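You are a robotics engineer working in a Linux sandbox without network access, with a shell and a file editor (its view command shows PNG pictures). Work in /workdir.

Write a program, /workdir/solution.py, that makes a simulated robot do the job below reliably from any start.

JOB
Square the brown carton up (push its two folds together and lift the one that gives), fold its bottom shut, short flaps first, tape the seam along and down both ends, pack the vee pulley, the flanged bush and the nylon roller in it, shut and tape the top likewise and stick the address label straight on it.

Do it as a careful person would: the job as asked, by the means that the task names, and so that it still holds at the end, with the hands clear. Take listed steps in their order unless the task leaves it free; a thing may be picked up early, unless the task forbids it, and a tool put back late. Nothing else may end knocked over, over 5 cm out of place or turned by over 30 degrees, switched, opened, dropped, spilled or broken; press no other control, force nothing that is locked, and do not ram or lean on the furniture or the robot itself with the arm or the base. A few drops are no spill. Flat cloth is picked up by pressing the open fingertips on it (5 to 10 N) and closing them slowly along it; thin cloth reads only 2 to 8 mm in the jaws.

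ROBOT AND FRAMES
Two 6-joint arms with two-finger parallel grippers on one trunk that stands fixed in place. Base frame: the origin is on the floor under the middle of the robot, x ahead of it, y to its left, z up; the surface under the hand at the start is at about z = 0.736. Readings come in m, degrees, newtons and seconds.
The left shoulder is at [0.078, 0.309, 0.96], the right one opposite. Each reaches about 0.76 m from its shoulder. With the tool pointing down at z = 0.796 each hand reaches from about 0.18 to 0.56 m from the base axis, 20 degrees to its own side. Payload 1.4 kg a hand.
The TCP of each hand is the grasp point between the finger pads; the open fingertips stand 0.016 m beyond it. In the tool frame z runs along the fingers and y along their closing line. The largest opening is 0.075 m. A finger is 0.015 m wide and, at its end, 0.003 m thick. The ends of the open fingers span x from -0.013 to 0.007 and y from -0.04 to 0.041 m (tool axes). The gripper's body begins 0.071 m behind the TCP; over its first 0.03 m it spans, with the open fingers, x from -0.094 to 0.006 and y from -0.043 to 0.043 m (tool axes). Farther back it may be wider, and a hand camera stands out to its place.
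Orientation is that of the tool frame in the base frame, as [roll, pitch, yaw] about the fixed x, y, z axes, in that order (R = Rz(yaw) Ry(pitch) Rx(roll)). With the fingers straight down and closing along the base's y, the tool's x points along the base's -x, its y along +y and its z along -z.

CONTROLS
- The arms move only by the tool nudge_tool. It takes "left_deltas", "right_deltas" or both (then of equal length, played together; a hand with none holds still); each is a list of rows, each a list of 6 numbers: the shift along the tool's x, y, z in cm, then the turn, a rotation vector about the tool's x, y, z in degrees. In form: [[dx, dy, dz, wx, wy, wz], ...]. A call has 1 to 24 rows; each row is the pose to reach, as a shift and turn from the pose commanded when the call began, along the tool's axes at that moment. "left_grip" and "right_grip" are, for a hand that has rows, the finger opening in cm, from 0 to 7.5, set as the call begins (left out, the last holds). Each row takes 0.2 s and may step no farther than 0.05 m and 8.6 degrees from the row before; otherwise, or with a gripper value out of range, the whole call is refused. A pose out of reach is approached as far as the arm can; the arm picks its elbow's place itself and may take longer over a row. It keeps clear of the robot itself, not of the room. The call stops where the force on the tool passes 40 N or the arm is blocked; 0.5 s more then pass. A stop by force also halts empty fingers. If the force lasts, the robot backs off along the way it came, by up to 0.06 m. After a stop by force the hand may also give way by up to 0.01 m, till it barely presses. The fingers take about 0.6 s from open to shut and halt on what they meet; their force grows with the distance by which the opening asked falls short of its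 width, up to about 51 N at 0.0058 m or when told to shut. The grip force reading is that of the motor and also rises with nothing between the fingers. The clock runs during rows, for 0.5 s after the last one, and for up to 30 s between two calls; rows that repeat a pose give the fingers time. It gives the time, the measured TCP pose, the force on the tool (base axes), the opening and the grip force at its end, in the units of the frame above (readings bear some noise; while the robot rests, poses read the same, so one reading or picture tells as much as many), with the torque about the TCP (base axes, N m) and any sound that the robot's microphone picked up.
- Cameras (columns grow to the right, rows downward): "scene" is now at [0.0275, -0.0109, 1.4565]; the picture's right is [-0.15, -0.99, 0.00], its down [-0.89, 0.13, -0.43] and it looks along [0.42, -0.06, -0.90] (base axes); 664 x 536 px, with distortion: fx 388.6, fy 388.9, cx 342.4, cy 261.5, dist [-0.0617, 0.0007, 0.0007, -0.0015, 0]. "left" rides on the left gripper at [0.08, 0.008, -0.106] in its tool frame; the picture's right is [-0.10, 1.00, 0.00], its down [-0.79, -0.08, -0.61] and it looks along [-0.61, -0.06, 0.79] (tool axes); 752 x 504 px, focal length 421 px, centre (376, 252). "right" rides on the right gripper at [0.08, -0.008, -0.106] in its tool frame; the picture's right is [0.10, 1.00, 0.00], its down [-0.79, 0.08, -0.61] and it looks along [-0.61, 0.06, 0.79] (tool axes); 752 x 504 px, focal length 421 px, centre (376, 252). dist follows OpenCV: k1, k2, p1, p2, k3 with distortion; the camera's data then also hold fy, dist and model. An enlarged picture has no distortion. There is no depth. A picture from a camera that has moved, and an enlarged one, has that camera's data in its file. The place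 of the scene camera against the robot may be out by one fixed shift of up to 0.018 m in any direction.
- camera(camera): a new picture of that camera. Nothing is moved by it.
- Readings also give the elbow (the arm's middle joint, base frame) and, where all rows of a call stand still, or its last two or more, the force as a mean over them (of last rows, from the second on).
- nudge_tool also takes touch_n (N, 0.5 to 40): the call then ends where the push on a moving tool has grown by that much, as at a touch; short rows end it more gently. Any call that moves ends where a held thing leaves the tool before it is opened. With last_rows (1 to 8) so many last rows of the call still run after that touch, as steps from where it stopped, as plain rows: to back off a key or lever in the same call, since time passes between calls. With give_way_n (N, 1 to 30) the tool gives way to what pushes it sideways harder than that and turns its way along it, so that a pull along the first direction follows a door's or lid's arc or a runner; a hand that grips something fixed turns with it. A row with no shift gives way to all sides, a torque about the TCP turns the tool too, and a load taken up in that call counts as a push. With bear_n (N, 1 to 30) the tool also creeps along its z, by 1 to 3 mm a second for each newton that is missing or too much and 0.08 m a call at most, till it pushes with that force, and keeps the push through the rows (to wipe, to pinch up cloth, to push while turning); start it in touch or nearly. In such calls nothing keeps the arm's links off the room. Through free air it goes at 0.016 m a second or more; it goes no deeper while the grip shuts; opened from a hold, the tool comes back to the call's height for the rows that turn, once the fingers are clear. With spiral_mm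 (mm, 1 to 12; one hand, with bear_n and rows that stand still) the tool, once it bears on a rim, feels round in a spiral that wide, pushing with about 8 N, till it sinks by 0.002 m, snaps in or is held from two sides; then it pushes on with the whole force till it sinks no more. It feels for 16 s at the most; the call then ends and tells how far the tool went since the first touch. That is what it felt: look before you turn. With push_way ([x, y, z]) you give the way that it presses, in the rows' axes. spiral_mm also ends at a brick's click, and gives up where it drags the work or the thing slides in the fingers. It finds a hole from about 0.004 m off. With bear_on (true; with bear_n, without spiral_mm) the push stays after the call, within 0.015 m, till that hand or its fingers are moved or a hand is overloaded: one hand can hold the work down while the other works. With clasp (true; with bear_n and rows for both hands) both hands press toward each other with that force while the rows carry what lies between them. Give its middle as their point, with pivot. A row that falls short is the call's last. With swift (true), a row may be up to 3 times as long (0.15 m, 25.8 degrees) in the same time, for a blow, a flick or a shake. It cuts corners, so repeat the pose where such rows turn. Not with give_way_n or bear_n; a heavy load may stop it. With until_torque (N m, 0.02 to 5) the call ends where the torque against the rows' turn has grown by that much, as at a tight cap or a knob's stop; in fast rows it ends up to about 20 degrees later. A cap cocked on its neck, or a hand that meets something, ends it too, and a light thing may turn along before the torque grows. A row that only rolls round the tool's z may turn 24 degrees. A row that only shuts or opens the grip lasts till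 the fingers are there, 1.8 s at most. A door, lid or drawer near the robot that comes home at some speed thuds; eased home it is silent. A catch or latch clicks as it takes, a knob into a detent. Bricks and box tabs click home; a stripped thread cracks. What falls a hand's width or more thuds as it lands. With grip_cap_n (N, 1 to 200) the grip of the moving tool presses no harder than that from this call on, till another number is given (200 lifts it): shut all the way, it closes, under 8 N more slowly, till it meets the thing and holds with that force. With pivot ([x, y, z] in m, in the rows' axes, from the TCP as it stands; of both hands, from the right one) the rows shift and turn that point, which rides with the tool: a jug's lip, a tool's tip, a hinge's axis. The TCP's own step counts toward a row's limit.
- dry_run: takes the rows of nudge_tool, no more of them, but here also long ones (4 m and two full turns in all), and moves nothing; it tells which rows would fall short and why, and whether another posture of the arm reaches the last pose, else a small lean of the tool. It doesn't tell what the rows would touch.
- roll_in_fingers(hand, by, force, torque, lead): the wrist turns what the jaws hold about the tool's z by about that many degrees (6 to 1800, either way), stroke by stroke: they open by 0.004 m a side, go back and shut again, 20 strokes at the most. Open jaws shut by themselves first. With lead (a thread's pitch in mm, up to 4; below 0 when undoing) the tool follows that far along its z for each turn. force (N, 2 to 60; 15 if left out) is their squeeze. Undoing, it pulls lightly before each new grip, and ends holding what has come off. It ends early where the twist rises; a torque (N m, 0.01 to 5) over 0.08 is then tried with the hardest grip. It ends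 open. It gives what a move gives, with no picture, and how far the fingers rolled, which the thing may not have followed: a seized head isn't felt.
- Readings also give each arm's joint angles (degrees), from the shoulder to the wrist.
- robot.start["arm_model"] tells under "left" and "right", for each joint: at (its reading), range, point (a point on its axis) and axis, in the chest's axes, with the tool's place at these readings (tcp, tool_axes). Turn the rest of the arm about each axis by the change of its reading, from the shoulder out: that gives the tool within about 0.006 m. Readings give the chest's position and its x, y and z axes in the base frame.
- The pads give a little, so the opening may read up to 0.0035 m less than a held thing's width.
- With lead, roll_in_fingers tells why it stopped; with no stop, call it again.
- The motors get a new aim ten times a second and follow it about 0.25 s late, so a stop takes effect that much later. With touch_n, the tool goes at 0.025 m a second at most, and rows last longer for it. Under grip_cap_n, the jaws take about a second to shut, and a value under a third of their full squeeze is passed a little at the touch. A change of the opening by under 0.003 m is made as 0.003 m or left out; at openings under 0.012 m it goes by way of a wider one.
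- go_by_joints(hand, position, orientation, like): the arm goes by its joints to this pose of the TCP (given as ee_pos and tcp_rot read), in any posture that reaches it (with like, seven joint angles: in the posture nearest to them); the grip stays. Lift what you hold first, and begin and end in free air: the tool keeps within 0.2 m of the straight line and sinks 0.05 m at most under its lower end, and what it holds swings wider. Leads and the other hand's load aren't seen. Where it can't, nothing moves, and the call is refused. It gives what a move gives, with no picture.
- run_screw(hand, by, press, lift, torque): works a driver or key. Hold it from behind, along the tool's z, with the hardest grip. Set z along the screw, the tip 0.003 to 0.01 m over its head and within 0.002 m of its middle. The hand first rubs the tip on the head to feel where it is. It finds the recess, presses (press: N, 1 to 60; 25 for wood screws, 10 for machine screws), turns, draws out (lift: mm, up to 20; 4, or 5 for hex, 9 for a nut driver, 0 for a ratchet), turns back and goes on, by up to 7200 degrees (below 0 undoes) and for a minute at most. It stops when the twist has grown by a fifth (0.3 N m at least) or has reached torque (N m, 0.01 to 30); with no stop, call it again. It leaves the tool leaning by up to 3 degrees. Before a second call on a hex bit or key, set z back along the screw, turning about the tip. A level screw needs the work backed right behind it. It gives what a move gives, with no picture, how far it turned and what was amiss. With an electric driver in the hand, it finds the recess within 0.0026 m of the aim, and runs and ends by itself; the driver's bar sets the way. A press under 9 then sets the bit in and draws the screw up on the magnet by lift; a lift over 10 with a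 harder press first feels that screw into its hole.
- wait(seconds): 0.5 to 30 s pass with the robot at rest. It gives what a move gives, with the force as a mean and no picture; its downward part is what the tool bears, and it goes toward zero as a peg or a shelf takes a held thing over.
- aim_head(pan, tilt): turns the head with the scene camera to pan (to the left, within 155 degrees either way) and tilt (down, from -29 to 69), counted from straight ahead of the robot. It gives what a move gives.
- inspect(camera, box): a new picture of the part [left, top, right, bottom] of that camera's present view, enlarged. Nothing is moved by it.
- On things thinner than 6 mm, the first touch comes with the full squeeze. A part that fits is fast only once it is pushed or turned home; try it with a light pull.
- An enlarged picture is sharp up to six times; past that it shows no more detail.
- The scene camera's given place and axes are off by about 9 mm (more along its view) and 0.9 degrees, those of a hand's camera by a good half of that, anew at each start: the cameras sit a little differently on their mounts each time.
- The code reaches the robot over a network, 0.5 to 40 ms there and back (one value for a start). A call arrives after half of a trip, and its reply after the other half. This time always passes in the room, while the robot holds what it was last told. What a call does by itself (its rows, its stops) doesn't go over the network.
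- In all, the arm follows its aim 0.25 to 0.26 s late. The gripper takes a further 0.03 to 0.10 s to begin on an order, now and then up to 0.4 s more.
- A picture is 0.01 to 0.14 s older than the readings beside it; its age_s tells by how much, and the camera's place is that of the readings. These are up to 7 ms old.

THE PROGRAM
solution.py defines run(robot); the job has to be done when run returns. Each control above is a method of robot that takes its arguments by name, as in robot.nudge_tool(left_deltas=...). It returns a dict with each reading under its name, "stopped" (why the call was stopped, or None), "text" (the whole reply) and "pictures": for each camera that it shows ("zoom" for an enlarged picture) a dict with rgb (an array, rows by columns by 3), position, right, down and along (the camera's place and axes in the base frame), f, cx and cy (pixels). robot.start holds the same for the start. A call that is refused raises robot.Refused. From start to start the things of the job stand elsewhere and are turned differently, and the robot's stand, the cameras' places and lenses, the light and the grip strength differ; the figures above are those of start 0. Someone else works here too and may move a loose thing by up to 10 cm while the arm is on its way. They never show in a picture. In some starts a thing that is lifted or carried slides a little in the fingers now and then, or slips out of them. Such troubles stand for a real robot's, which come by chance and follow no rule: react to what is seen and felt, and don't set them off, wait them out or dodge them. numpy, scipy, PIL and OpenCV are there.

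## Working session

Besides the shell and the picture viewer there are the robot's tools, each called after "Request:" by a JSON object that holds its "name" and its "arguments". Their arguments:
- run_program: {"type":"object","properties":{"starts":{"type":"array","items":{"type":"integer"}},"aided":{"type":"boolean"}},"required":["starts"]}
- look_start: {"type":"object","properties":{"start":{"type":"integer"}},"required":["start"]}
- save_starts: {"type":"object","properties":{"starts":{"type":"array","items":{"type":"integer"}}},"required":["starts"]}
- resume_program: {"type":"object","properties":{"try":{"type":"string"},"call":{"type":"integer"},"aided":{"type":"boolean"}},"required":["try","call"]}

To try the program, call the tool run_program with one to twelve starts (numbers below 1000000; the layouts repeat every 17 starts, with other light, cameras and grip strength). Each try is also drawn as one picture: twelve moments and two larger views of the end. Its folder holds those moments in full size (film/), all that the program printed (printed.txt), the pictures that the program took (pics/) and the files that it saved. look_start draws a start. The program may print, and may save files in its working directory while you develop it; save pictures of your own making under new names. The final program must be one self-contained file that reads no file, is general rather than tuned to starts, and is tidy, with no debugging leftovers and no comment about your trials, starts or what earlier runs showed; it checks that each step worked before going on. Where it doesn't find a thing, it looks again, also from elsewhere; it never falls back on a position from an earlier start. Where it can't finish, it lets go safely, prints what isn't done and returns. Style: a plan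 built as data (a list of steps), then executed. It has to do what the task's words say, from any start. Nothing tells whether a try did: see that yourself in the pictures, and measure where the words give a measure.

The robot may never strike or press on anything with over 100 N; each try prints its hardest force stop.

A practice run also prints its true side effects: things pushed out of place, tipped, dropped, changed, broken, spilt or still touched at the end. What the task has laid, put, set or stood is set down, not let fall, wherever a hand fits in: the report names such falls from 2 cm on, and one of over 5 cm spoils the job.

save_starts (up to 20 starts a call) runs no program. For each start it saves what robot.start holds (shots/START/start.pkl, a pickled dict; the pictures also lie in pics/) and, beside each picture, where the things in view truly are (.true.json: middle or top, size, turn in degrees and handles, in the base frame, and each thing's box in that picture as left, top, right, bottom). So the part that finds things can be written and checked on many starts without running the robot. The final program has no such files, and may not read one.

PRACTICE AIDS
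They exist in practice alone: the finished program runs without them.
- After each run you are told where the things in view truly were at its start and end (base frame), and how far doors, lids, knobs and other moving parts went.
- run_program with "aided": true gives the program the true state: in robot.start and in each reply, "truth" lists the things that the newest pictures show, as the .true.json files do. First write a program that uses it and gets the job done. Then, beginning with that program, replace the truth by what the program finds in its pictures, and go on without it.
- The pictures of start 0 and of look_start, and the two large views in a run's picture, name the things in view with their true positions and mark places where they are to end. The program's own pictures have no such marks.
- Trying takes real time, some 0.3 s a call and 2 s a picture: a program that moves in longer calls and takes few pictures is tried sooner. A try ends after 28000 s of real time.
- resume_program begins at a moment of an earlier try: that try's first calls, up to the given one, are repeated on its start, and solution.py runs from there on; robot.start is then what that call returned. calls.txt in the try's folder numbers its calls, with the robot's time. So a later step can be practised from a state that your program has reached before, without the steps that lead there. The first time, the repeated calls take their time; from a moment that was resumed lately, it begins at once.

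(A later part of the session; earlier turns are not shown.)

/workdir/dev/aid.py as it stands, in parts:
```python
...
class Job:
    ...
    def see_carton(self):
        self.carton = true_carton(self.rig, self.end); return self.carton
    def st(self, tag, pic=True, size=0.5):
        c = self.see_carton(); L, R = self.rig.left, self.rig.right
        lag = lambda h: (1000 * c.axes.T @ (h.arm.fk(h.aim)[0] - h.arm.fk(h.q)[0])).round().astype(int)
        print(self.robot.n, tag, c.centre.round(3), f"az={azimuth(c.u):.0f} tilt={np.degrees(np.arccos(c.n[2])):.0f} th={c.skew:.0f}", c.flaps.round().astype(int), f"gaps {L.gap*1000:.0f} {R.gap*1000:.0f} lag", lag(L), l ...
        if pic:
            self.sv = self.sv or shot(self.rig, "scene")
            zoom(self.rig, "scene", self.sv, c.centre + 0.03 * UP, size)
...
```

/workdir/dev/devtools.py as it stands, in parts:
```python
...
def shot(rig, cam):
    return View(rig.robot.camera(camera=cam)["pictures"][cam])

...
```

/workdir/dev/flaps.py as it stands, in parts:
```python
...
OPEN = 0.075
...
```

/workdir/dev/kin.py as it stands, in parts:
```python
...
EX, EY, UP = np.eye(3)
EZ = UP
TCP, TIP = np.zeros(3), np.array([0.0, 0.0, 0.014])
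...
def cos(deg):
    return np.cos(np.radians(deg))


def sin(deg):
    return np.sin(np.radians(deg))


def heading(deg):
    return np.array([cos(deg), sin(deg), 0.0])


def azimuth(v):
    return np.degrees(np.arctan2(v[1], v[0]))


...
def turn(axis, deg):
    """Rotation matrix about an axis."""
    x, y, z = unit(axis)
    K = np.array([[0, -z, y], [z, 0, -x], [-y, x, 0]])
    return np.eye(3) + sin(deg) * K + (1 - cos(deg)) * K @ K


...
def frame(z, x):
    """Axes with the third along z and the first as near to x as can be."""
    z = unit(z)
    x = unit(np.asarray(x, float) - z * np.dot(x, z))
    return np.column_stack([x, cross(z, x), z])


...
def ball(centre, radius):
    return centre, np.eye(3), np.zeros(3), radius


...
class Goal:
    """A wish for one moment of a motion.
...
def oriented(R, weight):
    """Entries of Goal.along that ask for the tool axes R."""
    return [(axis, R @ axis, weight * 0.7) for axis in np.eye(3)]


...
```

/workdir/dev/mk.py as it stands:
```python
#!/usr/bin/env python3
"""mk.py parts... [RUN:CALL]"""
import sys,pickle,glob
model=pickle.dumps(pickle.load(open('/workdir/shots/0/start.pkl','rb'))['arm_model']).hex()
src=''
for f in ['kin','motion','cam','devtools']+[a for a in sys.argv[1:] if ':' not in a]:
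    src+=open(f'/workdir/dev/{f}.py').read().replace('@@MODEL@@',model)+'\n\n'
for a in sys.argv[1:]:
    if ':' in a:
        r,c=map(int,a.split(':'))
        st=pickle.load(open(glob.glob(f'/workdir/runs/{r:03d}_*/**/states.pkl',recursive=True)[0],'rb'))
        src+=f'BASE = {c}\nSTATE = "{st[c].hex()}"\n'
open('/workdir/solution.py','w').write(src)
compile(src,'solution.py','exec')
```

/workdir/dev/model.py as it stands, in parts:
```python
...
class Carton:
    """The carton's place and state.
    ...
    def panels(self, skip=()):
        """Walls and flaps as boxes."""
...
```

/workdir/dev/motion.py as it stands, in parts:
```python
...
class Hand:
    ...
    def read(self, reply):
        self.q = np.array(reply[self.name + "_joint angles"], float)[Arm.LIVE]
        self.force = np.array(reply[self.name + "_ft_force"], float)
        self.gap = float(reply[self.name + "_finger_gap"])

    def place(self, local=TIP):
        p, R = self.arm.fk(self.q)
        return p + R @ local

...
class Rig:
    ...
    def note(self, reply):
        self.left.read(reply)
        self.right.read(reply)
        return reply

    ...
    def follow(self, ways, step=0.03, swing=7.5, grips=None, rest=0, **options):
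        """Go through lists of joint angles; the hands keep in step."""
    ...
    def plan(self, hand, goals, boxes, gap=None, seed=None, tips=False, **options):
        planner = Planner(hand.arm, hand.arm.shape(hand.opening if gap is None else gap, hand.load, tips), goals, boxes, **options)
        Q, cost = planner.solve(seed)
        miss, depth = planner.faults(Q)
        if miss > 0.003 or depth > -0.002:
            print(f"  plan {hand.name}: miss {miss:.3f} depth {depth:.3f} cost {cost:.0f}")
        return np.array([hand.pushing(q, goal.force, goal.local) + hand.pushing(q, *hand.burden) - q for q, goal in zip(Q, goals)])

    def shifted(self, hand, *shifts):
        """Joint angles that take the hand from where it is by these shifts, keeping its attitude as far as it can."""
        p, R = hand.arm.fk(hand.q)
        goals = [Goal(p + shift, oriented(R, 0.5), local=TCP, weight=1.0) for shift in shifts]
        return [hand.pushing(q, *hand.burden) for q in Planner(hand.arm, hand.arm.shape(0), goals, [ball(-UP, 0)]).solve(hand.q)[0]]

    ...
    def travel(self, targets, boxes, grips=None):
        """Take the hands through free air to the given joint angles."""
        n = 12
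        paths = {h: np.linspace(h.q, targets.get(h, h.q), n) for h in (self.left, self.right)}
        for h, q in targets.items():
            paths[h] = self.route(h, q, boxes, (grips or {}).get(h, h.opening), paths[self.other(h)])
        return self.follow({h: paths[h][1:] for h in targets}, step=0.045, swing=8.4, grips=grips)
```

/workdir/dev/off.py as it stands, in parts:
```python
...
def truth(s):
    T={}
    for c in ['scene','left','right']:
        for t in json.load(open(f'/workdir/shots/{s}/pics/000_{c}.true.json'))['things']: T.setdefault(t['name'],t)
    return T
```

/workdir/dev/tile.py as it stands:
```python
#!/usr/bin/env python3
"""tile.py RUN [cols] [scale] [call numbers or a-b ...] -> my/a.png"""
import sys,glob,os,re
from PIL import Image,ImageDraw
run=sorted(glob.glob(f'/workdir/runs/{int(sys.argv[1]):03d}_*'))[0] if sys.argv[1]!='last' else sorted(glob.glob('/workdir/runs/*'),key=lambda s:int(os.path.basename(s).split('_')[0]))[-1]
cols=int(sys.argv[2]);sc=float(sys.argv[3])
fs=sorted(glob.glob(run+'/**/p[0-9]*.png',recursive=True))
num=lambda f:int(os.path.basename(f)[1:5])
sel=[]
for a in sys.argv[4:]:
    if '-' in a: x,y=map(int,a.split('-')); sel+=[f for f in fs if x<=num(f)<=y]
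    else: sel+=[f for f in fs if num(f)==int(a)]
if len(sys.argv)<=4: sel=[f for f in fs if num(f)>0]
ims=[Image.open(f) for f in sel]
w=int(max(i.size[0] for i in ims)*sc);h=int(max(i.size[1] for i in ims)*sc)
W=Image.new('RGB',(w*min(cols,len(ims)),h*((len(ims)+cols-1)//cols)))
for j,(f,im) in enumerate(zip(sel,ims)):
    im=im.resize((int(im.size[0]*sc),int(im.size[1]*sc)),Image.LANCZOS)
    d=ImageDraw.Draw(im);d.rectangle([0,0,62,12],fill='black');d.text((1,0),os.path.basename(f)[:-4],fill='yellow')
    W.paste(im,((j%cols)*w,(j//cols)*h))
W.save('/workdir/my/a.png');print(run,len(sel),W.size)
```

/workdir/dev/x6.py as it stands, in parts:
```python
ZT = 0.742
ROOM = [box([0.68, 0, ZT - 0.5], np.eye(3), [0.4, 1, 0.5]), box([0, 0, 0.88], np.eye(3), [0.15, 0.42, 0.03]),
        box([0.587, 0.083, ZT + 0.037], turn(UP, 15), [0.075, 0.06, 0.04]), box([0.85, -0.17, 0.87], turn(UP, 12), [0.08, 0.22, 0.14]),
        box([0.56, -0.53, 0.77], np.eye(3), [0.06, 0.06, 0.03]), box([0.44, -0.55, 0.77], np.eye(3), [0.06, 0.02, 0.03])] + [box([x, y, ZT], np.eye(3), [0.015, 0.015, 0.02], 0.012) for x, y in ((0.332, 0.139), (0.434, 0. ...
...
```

View /workdir/my/a.png

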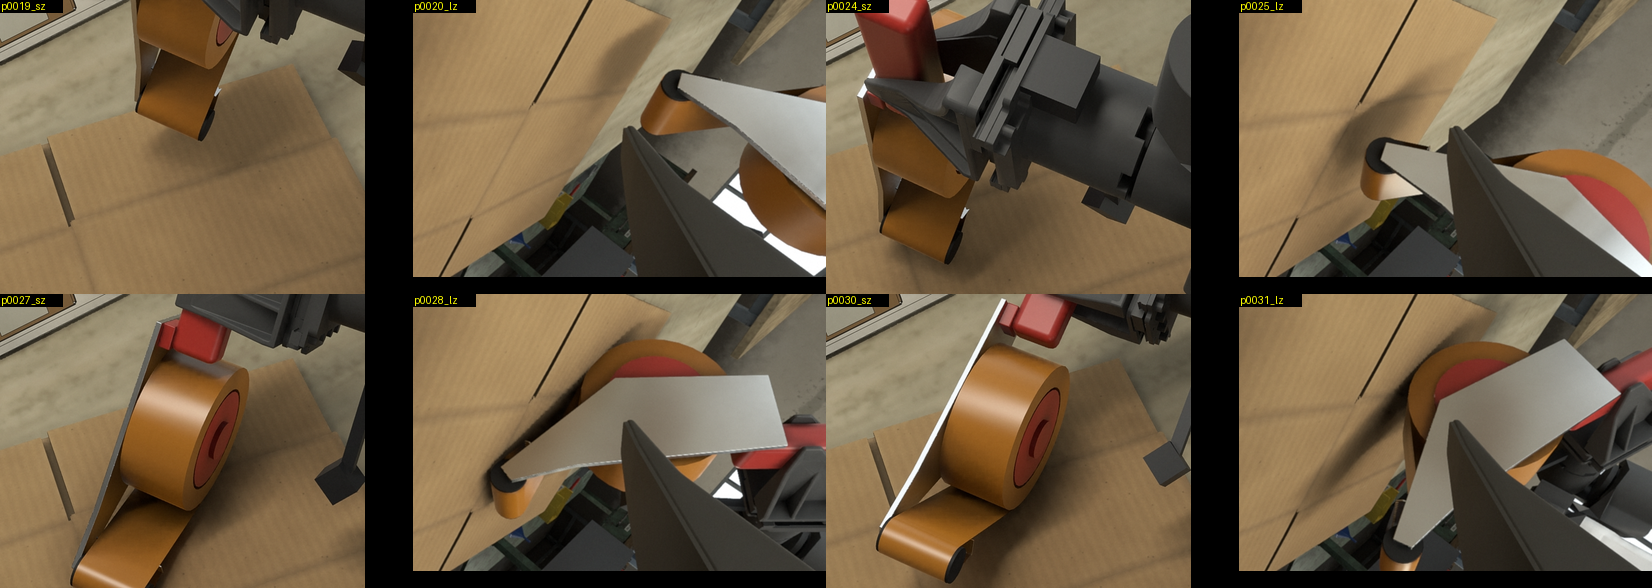

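```bash
cd /workdir && cat > dev/gun.py <<'E'
# ---------------------------------------------------------------- the tape gun


class Gun:
    """The tape gun as it lies on its side: its middle and the heading of its nose.

    The constants are in its own axes: x to the nose, z up from the table.
    """

    GRIP = np.array([-0.05, -0.018, 0.023])
    ROLL = np.array([0.033, 0.010, 0.029])
    ROLLER = np.array([0.141, -0.050, 0.029])
    MASS = np.array([0.021, -0.005, 0.027])
    WEIGHT, ROLLER_RADIUS = 4.3, 0.012
    BALLS = [(ROLL + 0.026 * heading(a), 0.032) for a in range(0, 360, 60)] + [((x, -0.018, 0.029), 0.019) for x in (-0.08, -0.11, -0.14)]

    def __init__(self, centre, yaw):
        self.centre, self.yaw, self.axes = np.array(centre, float), yaw, turn(UP, yaw)

    def at(self, point):
        return self.centre + self.axes @ point

    def boxes(self):
        return [ball(self.at(point), radius) for point, radius in self.BALLS + [(self.ROLLER, 0.03)]]

    @classmethod
    def in_hand(cls, point, camera=1):
        """A point of the held gun in the tool's axes; the hand's camera is on the nose's side (1) or the other (-1)."""
        return (point - cls.GRIP) * [camera, -camera, -1]

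    def grip_goal(self, camera, height=0.0, force=(0, 0, 0)):
        return Goal(self.at(self.GRIP) + height * UP, oriented(frame(-UP, camera * self.axes[:, 0]), 1.0), local=TCP, force=force)


def take_gun(job, camera):
    rig, hand, gun = job.rig, job.rig.right, job.see_gun()
    way = rig.plan(hand, [gun.grip_goal(camera, height) for height in (0.09, 0.045, 0.0)], job.room[1:4], gap=OPEN)
    print(way.round())
    rig.travel({hand: way[0]}, job.room + job.carton.panels(), grips={hand: OPEN})
    rig.follow({hand: way[1:]}, step=0.02)
    rig.grip(hand, 0, grip_cap_n=200)
    hand.load = [(*Gun.in_hand(point, camera), radius) for point, radius in Gun.BALLS]
    hand.burden = Gun.WEIGHT * UP, Gun.in_hand(Gun.MASS, camera)
    return gun


def lay_gun(job, gun, camera):
    rig, hand = job.rig, job.rig.right
    rig.follow({hand: rig.plan(hand, [gun.grip_goal(camera, 0.02)], job.room[1:4], seed=hand.q)}, step=0.02, swing=6)
    hand.load, hand.burden = [], (0 * UP, TCP)
    way = rig.plan(hand, [gun.grip_goal(camera, height) for height in (0.0, 0.09)], job.room[1:4], seed=hand.q)
    rig.follow({hand: way[:1]}, step=0.01)
    rig.grip(hand, OPEN)
    rig.follow({hand: way[1:]}, step=0.02)


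def ready_gun(job):
    """Turn the gun on the table so that the wrist can take it the way it is needed."""
    rig, hand = job.rig, job.rig.right
    gun = take_gun(job, -1)
    grip = gun.at(Gun.GRIP * [1, 1, 0])
    yaw = azimuth(hand.arm.point[0] - grip) - 105
    rig.follow({hand: rig.shifted(hand, 0.02 * UP)}, step=0.015)
    lay_gun(job, Gun(grip - turn(UP, yaw) @ (Gun.GRIP * [1, 1, 0]), yaw), -1)


def roller_goal(carton, along, height, facing, pitch, force=0.0, off=0.0):
    """The roller on the carton's outline.

    It touches the point that lies so far along the seam and above the rim,
    where the surface faces that many degrees from up toward the far end. The
    gun leans by `pitch` toward the near end.
    """
    normal = carton.axes @ [sin(facing), 0, cos(facing)]
    tool = carton.axes @ frame(EY, [sin(pitch), 0, -cos(pitch)])
    point = carton.rim + carton.axes @ [along, 0, height] + (Gun.ROLLER_RADIUS + Carton.BOARD / 2 + off) * normal
    return Goal(point, [(EZ, tool[:, 2], 1.5), (EX, tool[:, 0], 0.5)], local=Gun.in_hand(Gun.ROLLER), force=-force * normal)
E
cat >> dev/aid.py <<'E'
    def see_gun(self):
        self.rig.note(self.robot.aim_head(pan=-60, tilt=45)); shot(self.rig, "scene")
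        self.rig.note(self.robot.aim_head(pan=-15, tilt=55)); self.sv = shot(self.rig, "scene")
        t = self.robot.truth["red tape gun"]; print("gun", t["centre"], t["yaw"])
        return Gun([*t["centre"][:2], ZT], t["yaw"])
E
cat > dev/e25.py <<'E'
def main(robot):
    job = Job(robot); rig = job.rig; L, R = rig.left, rig.right
    c = job.see_carton()
    ready_gun(job); take_gun(job, 1)
    job.room = ROOM[:4] + ROOM[6:]
    rig.follow({R: rig.shifted(R, 0.05 * UP, 0.15 * UP)}, step=0.02)
    goals = [roller_goal(c, 0.105, -0.045, 90, -15, off=0.04), roller_goal(c, 0.105, -0.045, 90, -15), roller_goal(c, 0.105, 0, 45, -10), roller_goal(c, 0.02, 0, 0, 0), roller_goal(c, -0.105, 0, 0, 40), roller_goal(c, -0.105, -0.05, -90, 65)]
    Q = rig.plan(R, goals, job.room); print(Q.round())
    rig.travel({R: Q[0]}, job.room + c.panels())
    job.st("ready", size=0.7)
    print(R.place(Gun.in_hand(Gun.ROLLER)) - goals[0].point, robot.truth["red tape gun"])
E
python3 dev/mk.py model x6 aid flaps gun e25 32:98
```

```text
(no output)
```

Request:
{"name": "resume_program", "arguments": {"try": "032_start6", "call": 98, "aided": true}}

```text
start 6: the program crashed; ended at 271 s after 0 calls; force stops 0; side effects: pk carton back bottom is still touched; pk carton front bottom is still touched; picture: runs/033_start6/film.png
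truly, at the start (base frame, m): brown carton middle [0.444, -0.187, 0.744], turned -96.0 degrees; vee pulley middle [0.332, 0.139, 0.756], turned -128.0 degrees; brown carton inside top [0.403, -0.182, 0.82], turned -96.0 degrees; flanged bush middle [0.434, 0.184, 0.757], turned 146.0 degrees; nylon roller middle [0.451, 0.069, 0.758], turned -34.0 degrees; address label middle [0.555, 0.074, 0.817], turned -75.0 degrees; top nut middle [0.378, 0.557, 0.749], turned 94.0 degrees; brown carton left bottom flap middle [0.366, -0.148, 0.75], turned to 0.0 degrees (shut 90.0, open 0.0); brown carton front bottom flap middle [0.359, -0.178, 0.744], turned to 0.0 degrees (shut 90.0, open 0.0); die spring middle [0.485, 0.524, 0.767], turned -86.0 degrees; brown carton left wall middle [0.448, -0.157, 0.75], turned to 2.0 degrees (shut 90.0, open 0.0); brown carton back bottom flap middle [0.343, -0.327, 0.753], turned to 0.0 degrees (shut 90.0, open 0.0); brown carton back wall middle [0.429, -0.336, 0.753], turned to 178.0 degrees (shut 90.0, open 0.0); strip guide middle [0.343, 0.71, 0.747], turned -80.0 degrees; backing plate middle [0.468, 0.643, 0.752], turned -89.0 degrees; brown carton left top flap middle [0.53, -0.165, 0.75], turned to 0.0 degrees (shut 90.0, open 0.0)
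truly, at the end (base frame, m): brown carton middle [0.379, -0.174, 0.866], turned -45.0 degrees; vee pulley middle [0.332, 0.139, 0.756], turned -128.0 degrees; brown carton inside top [0.433, -0.12, 0.908], turned -45.0 degrees; flanged bush middle [0.434, 0.184, 0.757], turned 146.0 degrees; nylon roller middle [0.452, 0.07, 0.758], turned -34.0 degrees; address label middle [0.555, 0.075, 0.817], turned -75.0 degrees; brown carton left bottom flap middle [0.384, -0.074, 0.9], turned to 104.8 degrees (shut 90.0, open 0.0); brown carton front bottom flap middle [0.406, -0.147, 0.914], turned to 90.6 degrees (shut 90.0, open 0.0); brown carton back bottom flap middle [0.465, -0.097, 0.914], turned to 90.7 degrees (shut 90.0, open 0.0); brown carton left wall middle [0.359, -0.047, 0.866], turned to 87.3 degrees (shut 90.0, open 0.0); brown carton right bottom flap middle [0.486, -0.17, 0.9], turned to 104.9 degrees (shut 90.0, open 0.0); brown carton back wall middle [0.491, -0.07, 0.866], turned to 92.7 degrees (shut 90.0, open 0.0); brown carton right wall middle [0.511, -0.197, 0.866], turned to 87.3 degrees (shut 90.0, open 0.0); brown carton left top flap middle [0.359, -0.047, 0.783], turned to -0.7 degrees (shut 90.0, open 0.0); brown carton front top flap middle [0.38, -0.173, 0.78], turned to 2.9 degrees (shut 90.0, open 0.0); brown carton back top flap middle [0.491, -0.07, 0.78], turned to -0.0 degrees (shut 90.0, open 0.0)
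truly, parts that move: brown carton left bottom flap turns from 90 (shut) to 0 (open) degrees: 0 at the start, 0 to 172 on the way, 104.8 at the end; brown carton front bottom flap turns from 90 (shut) to 0 (open) degrees: 0 at the start, 0 to 90.6 on the way, 90.6 at the end; brown carton left wall turns from 90 (shut) to 0 (open) degrees: 2 at the start, 2 to 91 on the way, 87.3 at the end; brown carton back bottom flap turns from 90 (shut) to 0 (open) degrees: 0 at the start, -5.2 to 90.7 on the way, 90.7 at the end; brown carton back wall turns from 90 (shut) to 0 (open) degrees: 178 at the start, 89 to 178 on the way, 92.7 at the end; brown carton left top flap turns from 90 (shut) to 0 (open) degrees: 0 at the start, -0.7 to 0 on the way, -0.7 at the end; brown carton right bottom flap turns from 90 (shut) to 0 (open) degrees: 172 at the start, 104.9 to 172 on the way, 104.9 at the end; brown carton right wall turns from 90 (shut) to 0 (open) degrees: 89.6 at the start, 87.3 to 91 on the way, 87.3 at the end
Traceback (most recent call last):
  File "solution.py", line 817, in <module>
    class Gun:
  File "solution.py", line 828, in Gun
    BALLS = [(ROLL + 0.026 * heading(a), 0.032) for a in range(0, 360, 60)] + [((x, -0.018, 0.029), 0.019) for x in (-0.08, -0.11, -0.14)]
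              ^^^^
NameError: name 'ROLL' is not defined. Did you mean: 'ROLLER'?
```

```bash
cd /workdir && python3 dev/tile.py last 3 0.8
```

```text
Traceback (most recent call last):
  File "/workdir/dev/tile.py", line 15, in <module>
    w=int(max(i.size[0] for i in ims)*sc);h=int(max(i.size[1] for i in ims)*sc)
          ~~~^^^^^^^^^^^^^^^^^^^^^^^^
ValueError: max() iterable argument is empty
```

View /workdir/my/a.png

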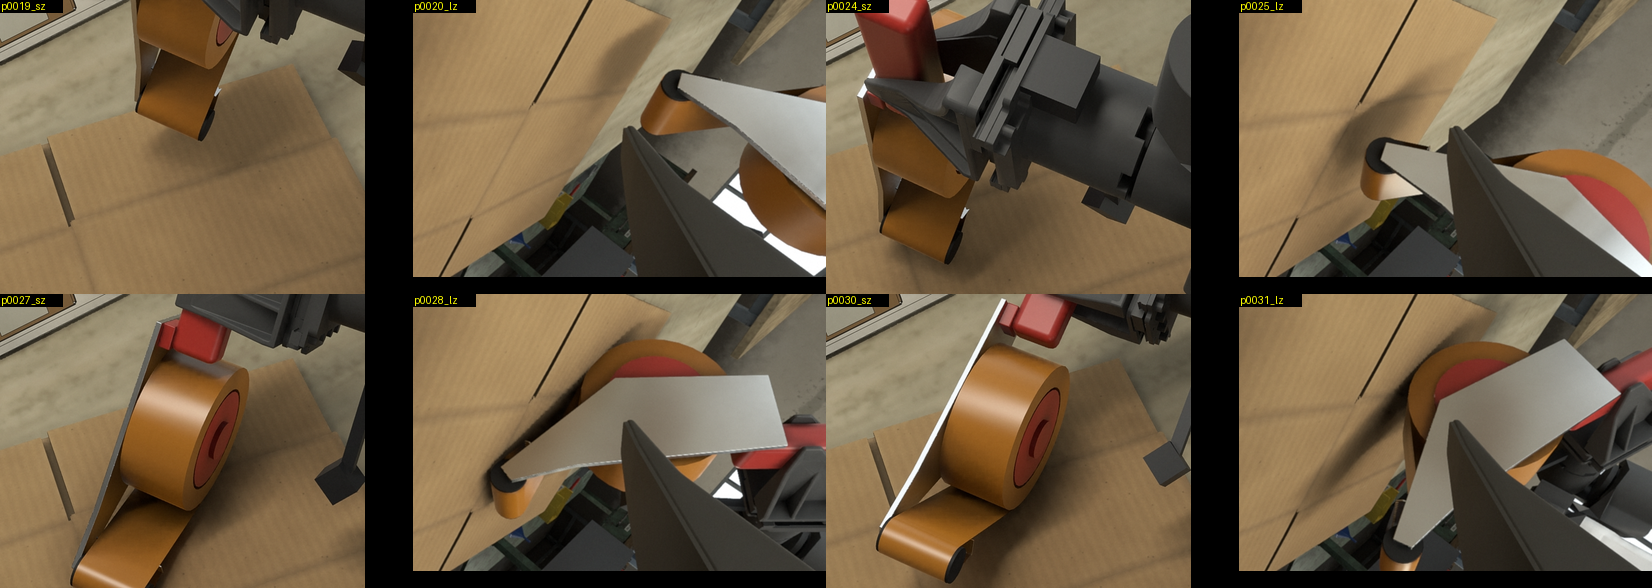

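```bash
cd /workdir && sed -i 's/BALLS = \[(ROLL + 0.026 \* heading(a), 0.032) for a in range(0, 360, 60)\]/BALLS = [(point, 0.032) for point in ROLL + [0.026 * heading(a) for a in range(0, 360, 60)]]/' dev/gun.py && sed -i "s/^compile(src,'solution.py','exec')/exec(compile(src,'solution.py','exec'),{})/" dev/mk.py && python3 dev/mk.py model x6 aid flaps gun e25 32:98
```

```text
(no output)
```

Request:
{"name": "resume_program", "arguments": {"try": "032_start6", "call": 98, "aided": true}}

```text
start 6: the program crashed; ended at 274 s after 4 calls; force stops 0; side effects: pk carton back bottom is still touched; pk carton front bottom is still touched; picture: runs/034_start6/film.png
truly, at the start (base frame, m): brown carton middle [0.444, -0.187, 0.744], turned -96.0 degrees; vee pulley middle [0.332, 0.139, 0.756], turned -128.0 degrees; brown carton inside top [0.403, -0.182, 0.82], turned -96.0 degrees; flanged bush middle [0.434, 0.184, 0.757], turned 146.0 degrees; nylon roller middle [0.451, 0.069, 0.758], turned -34.0 degrees; address label middle [0.555, 0.074, 0.817], turned -75.0 degrees; top nut middle [0.378, 0.557, 0.749], turned 94.0 degrees; brown carton left bottom flap middle [0.366, -0.148, 0.75], turned to 0.0 degrees (shut 90.0, open 0.0); brown carton front bottom flap middle [0.359, -0.178, 0.744], turned to 0.0 degrees (shut 90.0, open 0.0); die spring middle [0.485, 0.524, 0.767], turned -86.0 degrees; brown carton left wall middle [0.448, -0.157, 0.75], turned to 2.0 degrees (shut 90.0, open 0.0); brown carton back bottom flap middle [0.343, -0.327, 0.753], turned to 0.0 degrees (shut 90.0, open 0.0); brown carton back wall middle [0.429, -0.336, 0.753], turned to 178.0 degrees (shut 90.0, open 0.0); strip guide middle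 [0.343, 0.71, 0.747], turned -80.0 degrees; backing plate middle [0.468, 0.643, 0.752], turned -89.0 degrees; brown carton left top flap middle [0.53, -0.165, 0.75], turned to 0.0 degrees (shut 90.0, open 0.0)
truly, at the end (base frame, m): brown carton middle [0.379, -0.174, 0.866], turned -45.0 degrees; vee pulley middle [0.332, 0.139, 0.756], turned -128.0 degrees; brown carton inside top [0.433, -0.12, 0.908], turned -45.0 degrees; flanged bush middle [0.434, 0.184, 0.757], turned 146.0 degrees; nylon roller middle [0.452, 0.07, 0.758], turned -34.0 degrees; address label middle [0.555, 0.075, 0.817], turned -75.0 degrees; brown carton left bottom flap middle [0.384, -0.074, 0.9], turned to 104.8 degrees (shut 90.0, open 0.0); brown carton front bottom flap middle [0.406, -0.147, 0.914], turned to 90.6 degrees (shut 90.0, open 0.0); brown carton back bottom flap middle [0.465, -0.097, 0.914], turned to 90.7 degrees (shut 90.0, open 0.0); brown carton left wall middle [0.359, -0.047, 0.866], turned to 87.3 degrees (shut 90.0, open 0.0); brown carton right bottom flap middle [0.486, -0.17, 0.9], turned to 104.9 degrees (shut 90.0, open 0.0); brown carton back wall middle [0.491, -0.07, 0.866], turned to 92.7 degrees (shut 90.0, open 0.0); brown carton right wall middle [0.511, -0.197, 0.866], turned to 87.3 degrees (shut 90.0, open 0.0); brown carton left top flap middle [0.359, -0.047, 0.783], turned to -0.7 degrees (shut 90.0, open 0.0); brown carton front top flap middle [0.38, -0.173, 0.78], turned to 2.9 degrees (shut 90.0, open 0.0); brown carton right top flap middle [0.511, -0.197, 0.783], turned to 1.1 degrees (shut 90.0, open 0.0)
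truly, parts that move: brown carton left bottom flap turns from 90 (shut) to 0 (open) degrees: 0 at the start, 0 to 104.8 on the way, 104.8 at the end; brown carton front bottom flap turns from 90 (shut) to 0 (open) degrees: 0 at the start, 0 to 90.6 on the way, 90.6 at the end; brown carton left wall turns from 90 (shut) to 0 (open) degrees: 2 at the start, 2 to 87.3 on the way, 87.3 at the end; brown carton back bottom flap turns from 90 (shut) to 0 (open) degrees: 0 at the start, 0 to 90.7 on the way, 90.7 at the end; brown carton back wall turns from 90 (shut) to 0 (open) degrees: 178 at the start, 92.7 to 178 on the way, 92.7 at the end; brown carton left top flap turns from 90 (shut) to 0 (open) degrees: 0 at the start, -0.7 to 0 on the way, -0.7 at the end; brown carton right bottom flap turns from 90 (shut) to 0 (open) degrees: 104.9 at the start, 104.9 to 104.9 on the way, 104.9 at the end; brown carton right wall turns from 90 (shut) to 0 (open) degrees: 87.3 at the start, 87.3 to 87.3 on the way, 87.3 at the end
Traceback (most recent call last):
  File "solution.py", line 565, in run
    main(spy)
    ~~~~^^^^^
  File "solution.py", line 896, in main
    ready_gun(job); take_gun(job, 1)
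    ~~~~~~~~~^^^^^
  File "solution.py", line 873, in ready_gun
    gun = take_gun(job, -1)
  File "solution.py", line 849, in take_gun
    rig, hand, gun = job.rig, job.rig.right, job.see_gun()
                                             ~~~~~~~~~~~^^
  File "solution.py", line 681, in see_gun
    t = self.robot.truth["red tape gun"]; print("gun", t["centre"], t["yaw"])
        ~~~~~~~~~~~~~~~~^^^^^^^^^^^^^^^^
KeyError: 'red tape gun'
```

```bash
cd /workdir && rm my/a.png; python3 dev/tile.py last 3 0.6
```

```text
/workdir/runs/034_start6 2 (796, 321)
```

View /workdir/my/a.png

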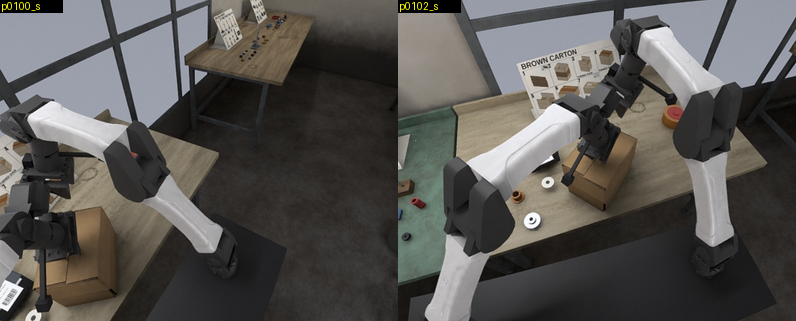

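```bash
cd /workdir && python3 - <<'E'
s=open('/workdir/dev/aid.py').read()
s=s[:s.index("    def see_gun")]+'''    def see_gun(self):
        return self.gun
'''
open('/workdir/dev/aid.py','w').write(s)
s=open('/workdir/dev/gun.py').read()
s=s.replace("    rig.follow({hand: way[1:]}, step=0.02)\n\n\ndef ready","    rig.follow({hand: way[1:]}, step=0.02)\n    job.gun = gun\n\n\ndef ready")
open('/workdir/dev/gun.py','w').write(s)
s=open('/workdir/dev/e25.py').read()
s=s.replace("c = job.see_carton()","c = job.see_carton(); job.gun = Gun([0.6, -0.523, ZT], 4)").replace('robot.truth["red tape gun"]','robot.truth.get("red tape gun")')
open('/workdir/dev/e25.py','w').write(s)
E
python3 dev/mk.py model x6 aid flaps gun e25 32:98
```

```text
(no output)
```

Request:
{"name": "resume_program", "arguments": {"try": "032_start6", "call": 98, "aided": true}}

```text
start 6: the program ran to its end; ended at 303 s after 16 calls; force stops 0; side effects: pk carton back bottom is still touched; pk carton front bottom is still touched; pk gun is still touched; picture: runs/035_start6/film.png
truly, at the start (base frame, m): brown carton middle [0.444, -0.187, 0.744], turned -96.0 degrees; vee pulley middle [0.332, 0.139, 0.756], turned -128.0 degrees; brown carton inside top [0.403, -0.182, 0.82], turned -96.0 degrees; flanged bush middle [0.434, 0.184, 0.757], turned 146.0 degrees; nylon roller middle [0.451, 0.069, 0.758], turned -34.0 degrees; address label middle [0.555, 0.074, 0.817], turned -75.0 degrees; top nut middle [0.378, 0.557, 0.749], turned 94.0 degrees; brown carton left bottom flap middle [0.366, -0.148, 0.75], turned to 0.0 degrees (shut 90.0, open 0.0); brown carton front bottom flap middle [0.359, -0.178, 0.744], turned to 0.0 degrees (shut 90.0,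 open 0.0); die spring middle [0.485, 0.524, 0.767], turned -86.0 degrees; brown carton left wall middle [0.448, -0.157, 0.75], turned to 2.0 degrees (shut 90.0, open 0.0); brown carton back bottom flap middle [0.343, -0.327, 0.753], turned to 0.0 degrees (shut 90.0, open 0.0); brown carton back wall middle [0.429, -0.336, 0.753], turned to 178.0 degrees (shut 90.0, open 0.0); strip guide middle [0.343, 0.71, 0.747], turned -80.0 degrees; backing plate middle [0.468, 0.643, 0.752], turned -89.0 degrees; brown carton left top flap middle [0.53, -0.165, 0.75], turned to 0.0 degrees (shut 90.0, open 0.0)
truly, at the end (base frame, m): brown carton middle [0.379, -0.174, 0.866], turned -45.0 degrees; vee pulley middle [0.332, 0.139, 0.756], turned -128.0 degrees; brown carton inside top [0.433, -0.119, 0.908], turned -45.0 degrees; flanged bush middle [0.434, 0.184, 0.757], turned 146.0 degrees; nylon roller middle [0.452, 0.07, 0.758], turned -34.0 degrees; address label middle [0.555, 0.075, 0.817], turned -75.0 degrees; brown carton left bottom flap middle [0.384, -0.074, 0.9], turned to 104.8 degrees (shut 90.0, open 0.0); brown carton front bottom flap middle [0.406, -0.147, 0.914], turned to 90.7 degrees (shut 90.0, open 0.0); brown carton back bottom flap middle [0.465, -0.097, 0.914], turned to 90.7 degrees (shut 90.0, open 0.0); red tape gun middle [0.615, -0.298, 0.969], turned 144.0 degrees; brown carton left wall middle [0.359, -0.047, 0.866], turned to 87.3 degrees (shut 90.0, open 0.0); brown carton right bottom flap middle [0.486, -0.17, 0.9], turned to 104.9 degrees (shut 90.0, open 0.0); brown carton back wall middle [0.492, -0.069, 0.866], turned to 92.7 degrees (shut 90.0, open 0.0); brown carton left top flap middle [0.359, -0.046, 0.783], turned to -0.7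 degrees (shut 90.0, open 0.0); brown carton right wall middle [0.512, -0.197, 0.866], turned to 87.3 degrees (shut 90.0, open 0.0); brown carton front top flap middle [0.38, -0.173, 0.78], turned to 2.6 degrees (shut 90.0, open 0.0)
truly, parts that move: brown carton left bottom flap turns from 90 (shut) to 0 (open) degrees: 0 at the start, 0 to 104.8 on the way, 104.8 at the end; brown carton front bottom flap turns from 90 (shut) to 0 (open) degrees: 0 at the start, 0 to 90.7 on the way, 90.7 at the end; brown carton left wall turns from 90 (shut) to 0 (open) degrees: 2 at the start, 2 to 87.3 on the way, 87.3 at the end; brown carton back bottom flap turns from 90 (shut) to 0 (open) degrees: 0 at the start, 0 to 90.7 on the way, 90.7 at the end; brown carton back wall turns from 90 (shut) to 0 (open) degrees: 178 at the start, 92.7 to 178 on the way, 92.7 at the end; brown carton left top flap turns from 90 (shut) to 0 (open) degrees: 0 at the start, -0.7 to 0 on the way, -0.7 at the end; brown carton right bottom flap turns from 90 (shut) to 0 (open) degrees: 104.9 at the start, 104.9 to 104.9 on the way, 104.9 at the end; brown carton right wall turns from 90 (shut) to 0 (open) degrees: 87.3 at the start, 87.3 to 87.3 on the way, 87.3 at the end
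[[-24.  75.  14.  75.  90. -30.]
 [-24.  80.  14.  73.  90. -29.]
 [-24.  85.  14.  69.  90. -29.]]
  [105] nudge_tool stopped=None {'right hand out of reach, approached as far as the arm can': "row 1 (row 1: the arm can't take that pose from this posture; short by 0.0 m and 4.0 degrees)"}
[[-31.  70.  24.  81.  90. 101.]
 [-31.  77.  19.  81.  90. 101.]
 [-31.  85.  15.  80.  90. 101.]]
[[-14.  28.  97. -41.  30.  15.]
 [-12.  21. 107. -45.  33.  15.]
 [-10.  12. 104. -33.  35.  10.]
 [  5. -10. 124. -32.  50.  -1.]
 [ 67. -21. 140. -37. 111. -42.]
 [ 83.  15. 148. -78. 127. -67.]]
112 ready [ 0.434 -0.123  0.866] az=-45 tilt=0 th=87 [ 91 105  91 105   3   1   0  -1] gaps 36 22 lag [-49   3 -75] [-4  2 39]
[ 0.0011 -0.0022 -0.0072] {'name': 'red tape gun', 'centre': [0.615, -0.298, 0.969], 'size': [0.307, 0.125, 0.058], 'yaw': 144.0, 'tilt': 86, 'foot_top_z': [0.802, 1.136], 'handles': [[0.63, -0.305, 1.063]]}
```

```bash
cd /workdir && rm my/a.png; python3 dev/tile.py last 3 0.8
```

```text
/workdir/runs/035_start6 2 (1062, 428)
```

View /workdir/my/a.png

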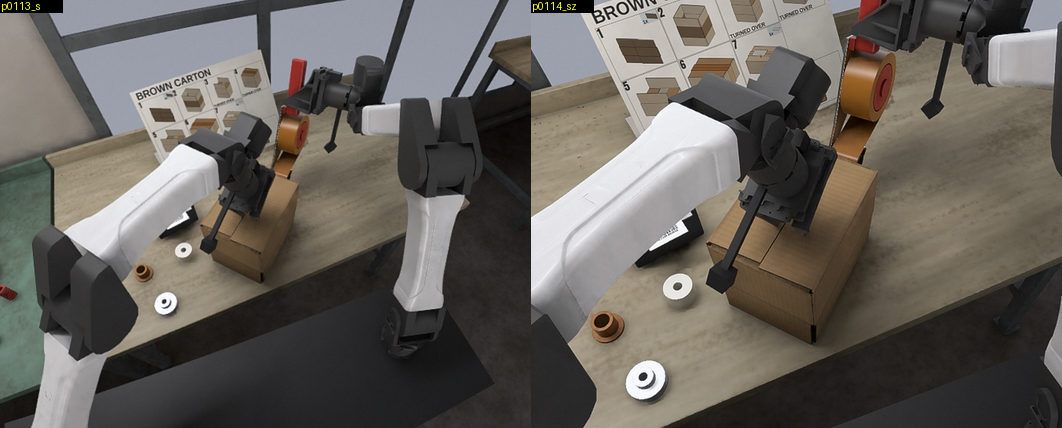

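```bash
cd /workdir
cat >> dev/aid.py <<'E'
    def tp(self, tag, pic=True):
        self.st(tag, pic, 0.4); c = self.carton; R = self.rig.right
        print("     roller", (1000 * c.axes.T @ (R.place(Gun.in_hand(Gun.ROLLER)) - c.rim)).round(), "F", (c.axes.T @ R.force).round(1), [{k: v for k, v in t.items() if k != "box"} for n, t in self.robot.fresh.items() if "tape" in n and "gun" not in n])
E
cat > dev/e26.py <<'E'
def main(robot):
    job = Job(robot); rig = job.rig; L, R = rig.left, rig.right
    c = job.see_carton(); job.room = ROOM[:4] + ROOM[6:]
    def go(tag, *stages, pic=True):
        rig.follow({R: rig.plan(R, [roller_goal(c, *s) for s in stages], job.room, seed=R.q)}, step=0.008, swing=3); job.tp(tag, pic)
    go("wall", (0.105, -0.045, 90, -15, 0), (0.105, -0.045, 90, -15, 5), pic=False)
    go("up", (0.105, -0.02, 90, -15, 5), pic=False)
    go("up", (0.105, 0, 90, -15, 5), pic=False)
    go("corner", (0.105, 0, 60, -15, 5), (0.105, 0, 30, -15, 6), (0.105, 0, 0, -10, 8))
    go("top", (0.07, 0, 0, -5, 8))
    go("top", (0.04, 0, 0, -5, 8))
E
python3 dev/mk.py model x6 aid flaps gun e26 35:112
```

```text
(no output)
```

Request:
{"name": "resume_program", "arguments": {"try": "035_start6", "call": 112, "aided": true}}

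```text
start 6: the program ran to its end; ended at 313 s after 10 calls; force stops 0; side effects: pk carton back bottom is still touched; pk carton front bottom is still touched; pk gun is still touched; picture: runs/036_start6/film.png
truly, at the start (base frame, m): brown carton middle [0.444, -0.187, 0.744], turned -96.0 degrees; vee pulley middle [0.332, 0.139, 0.756], turned -128.0 degrees; brown carton inside top [0.403, -0.182, 0.82], turned -96.0 degrees; flanged bush middle [0.434, 0.184, 0.757], turned 146.0 degrees; nylon roller middle [0.451, 0.069, 0.758], turned -34.0 degrees; address label middle [0.555, 0.074, 0.817], turned -75.0 degrees; top nut middle [0.378, 0.557, 0.749], turned 94.0 degrees; brown carton left bottom flap middle [0.366, -0.148, 0.75], turned to 0.0 degrees (shut 90.0, open 0.0); brown carton front bottom flap middle [0.359, -0.178, 0.744], turned to 0.0 degrees (shut 90.0, open 0.0); die spring middle [0.485, 0.524, 0.767], turned -86.0 degrees; brown carton left wall middle [0.448, -0.157, 0.75], turned to 2.0 degrees (shut 90.0, open 0.0); brown carton back bottom flap middle [0.343, -0.327, 0.753], turned to 0.0 degrees (shut 90.0, open 0.0); brown carton back wall middle [0.429, -0.336, 0.753], turned to 178.0 degrees (shut 90.0, open 0.0); strip guide middle [0.343, 0.71, 0.747], turned -80.0 degrees; backing plate middle [0.468, 0.643, 0.752], turned -89.0 degrees; brown carton left top flap middle [0.53, -0.165, 0.75], turned to 0.0 degrees (shut 90.0, open 0.0)
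truly, at the end (base frame, m): brown carton middle [0.379, -0.174, 0.866], turned -45.0 degrees; vee pulley middle [0.332, 0.139, 0.756], turned -128.0 degrees; brown carton inside top [0.433, -0.119, 0.908], turned -45.0 degrees; flanged bush middle [0.434, 0.184, 0.757], turned 146.0 degrees; nylon roller middle [0.452, 0.07, 0.758], turned -34.0 degrees; address label middle [0.555, 0.075, 0.817], turned -75.0 degrees; brown carton left bottom flap middle [0.384, -0.074, 0.9], turned to 104.8 degrees (shut 90.0, open 0.0); brown carton front bottom flap middle [0.406, -0.147, 0.914], turned to 90.7 degrees (shut 90.0, open 0.0); brown carton back bottom flap middle [0.465, -0.097, 0.914], turned to 90.7 degrees (shut 90.0, open 0.0); red tape gun middle [0.542, -0.248, 1.027], turned -112.0 degrees; brown carton left wall middle [0.359, -0.047, 0.866], turned to 87.3 degrees (shut 90.0, open 0.0); brown carton right bottom flap middle [0.486, -0.17, 0.9], turned to 104.9 degrees (shut 90.0, open 0.0); brown carton back wall middle [0.492, -0.069, 0.866], turned to 92.7 degrees (shut 90.0, open 0.0); brown carton left top flap middle [0.359, -0.046, 0.783], turned to -0.7 degrees (shut 90.0, open 0.0); brown carton right wall middle [0.512, -0.197, 0.866], turned to 87.3 degrees (shut 90.0, open 0.0); brown carton front top flap middle [0.38, -0.173, 0.78], turned to 2.6 degrees (shut 90.0, open 0.0)
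truly, parts that move: brown carton left bottom flap turns from 90 (shut) to 0 (open) degrees: 0 at the start, 0 to 104.8 on the way, 104.8 at the end; brown carton front bottom flap turns from 90 (shut) to 0 (open) degrees: 0 at the start, 0 to 90.7 on the way, 90.7 at the end; brown carton left wall turns from 90 (shut) to 0 (open) degrees: 2 at the start, 2 to 87.3 on the way, 87.3 at the end; brown carton back bottom flap turns from 90 (shut) to 0 (open) degrees: 0 at the start, 0 to 90.7 on the way, 90.7 at the end; brown carton back wall turns from 90 (shut) to 0 (open) degrees: 178 at the start, 92.7 to 178 on the way, 92.7 at the end; brown carton left top flap turns from 90 (shut) to 0 (open) degrees: 0 at the start, -0.7 to 0 on the way, -0.7 at the end; brown carton right bottom flap turns from 90 (shut) to 0 (open) degrees: 104.9 at the start, 104.9 to 104.9 on the way, 104.9 at the end; brown carton right wall turns from 90 (shut) to 0 (open) degrees: 87.3 at the start, 87.3 to 87.3 on the way, 87.3 at the end
113 wall [ 0.434 -0.123  0.866] az=-45 tilt=0 th=87 [ 91 105  91 105   3   0   0  -1] gaps 36 22 lag [-48   3 -75] [-35   4  13]
     roller [122.  -0. -50.] F [ 7.3  1.3 -4.7] []
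  [114] nudge_tool stopped=None {'heard': 'rip'}
114 up [ 0.434 -0.123  0.866] az=-45 tilt=0 th=87 [ 91 105  91 105   3   0   0  -1] gaps 36 22 lag [-48   3 -75] [-35   4  23]
     roller [121.  -1. -32.] F [ 7.6  0.3 -6.8] []
115 up [ 0.434 -0.123  0.866] az=-45 tilt=0 th=87 [ 91 105  91 105   3   0   0  -1] gaps 36 22 lag [-48   3 -75] [-36   4  25]
     roller [122.  -1. -13.] F [ 4.6  0.5 -5.7] []
116 corner [ 0.434 -0.123  0.866] az=-45 tilt=0 th=87 [ 91 105  91 105   3   0   0  -1] gaps 36 22 lag [-48   3 -75] [-15   2  23]
     roller [124. -11. -26.] F [ 4.   2.1 -4.2] []
119 top [ 0.434 -0.123  0.866] az=-45 tilt=0 th=87 [ 91 105  91 105   3   0   0  -1] gaps 36 22 lag [-48   3 -75] [-35   4  11]
     roller [123. -12. -20.] F [ 9.8  2.6 -4.1] []
121 top [ 0.434 -0.123  0.866] az=-45 tilt=0 th=87 [ 91 105  91 105   3   0   0  -1] gaps 36 22 lag [-48   3 -75] [-47   8   3]
     roller [118. -13. -14.] F [11.7  2.8 -4.1] []
```

```bash
cd /workdir && rm my/a.png; python3 dev/tile.py last 3 0.8 116-200
```

```text
/workdir/runs/036_start6 4 (1593, 856)
```

View /workdir/my/a.png

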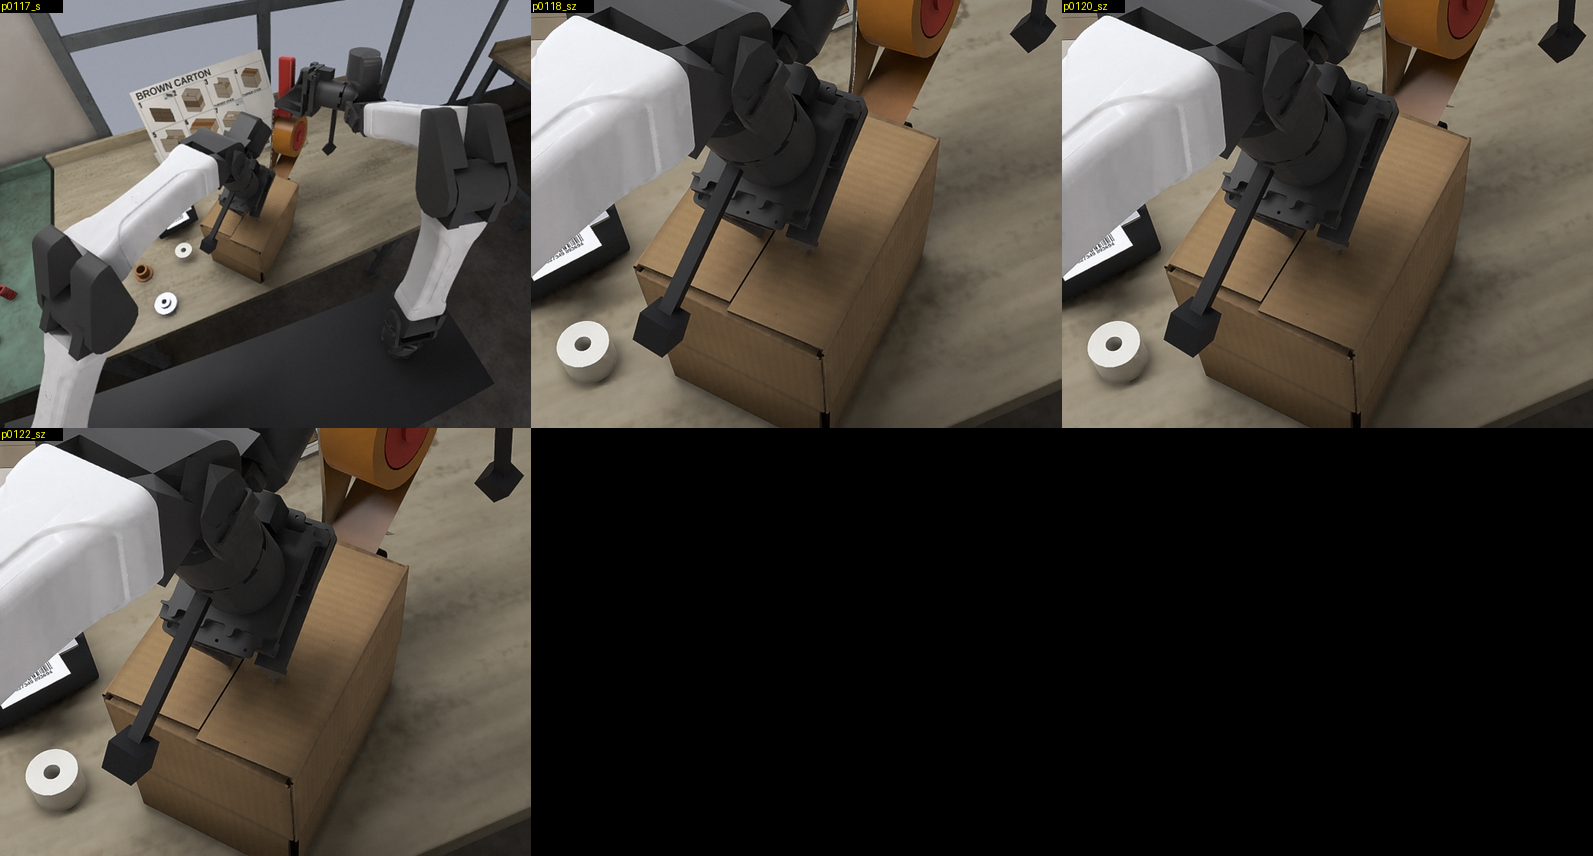

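```bash
cd /workdir
cat > dev/e26.py <<'E'
def main(robot):
    job = Job(robot); rig = job.rig; L, R = rig.left, rig.right
    c = job.see_carton(); job.room = ROOM[:4] + ROOM[6:]
    def go(tag, *stages, pic=True, T=2.5):
        goals = [roller_goal(c, *s) for s in stages]
        for g, s in zip(goals, stages): g.force += T * c.axes @ [-cos(s[2]), 0, sin(s[2])]
        rig.follow({R: rig.plan(R, goals, job.room, seed=R.q)}, step=0.008, swing=3); job.tp(tag, pic)
    go("up", (0.105, 0.005, 90, -15, 4), pic=False)
    go("corner", (0.105, 0.003, 45, -15, 3), pic=False)
    go("corner", (0.095, 0, 0, -15, 3), (0.085, 0, 0, -12, 7), pic=False)
    go("top", (0.07, 0, 0, -10, 7))
    go("top", (0.045, 0, 0, -10, 7))
    print(robot._r.wait(seconds=0.5)["text"]); robot.n += 1
E
python3 dev/mk.py model x6 aid flaps gun e26 36:115
```

```text
(no output)
```

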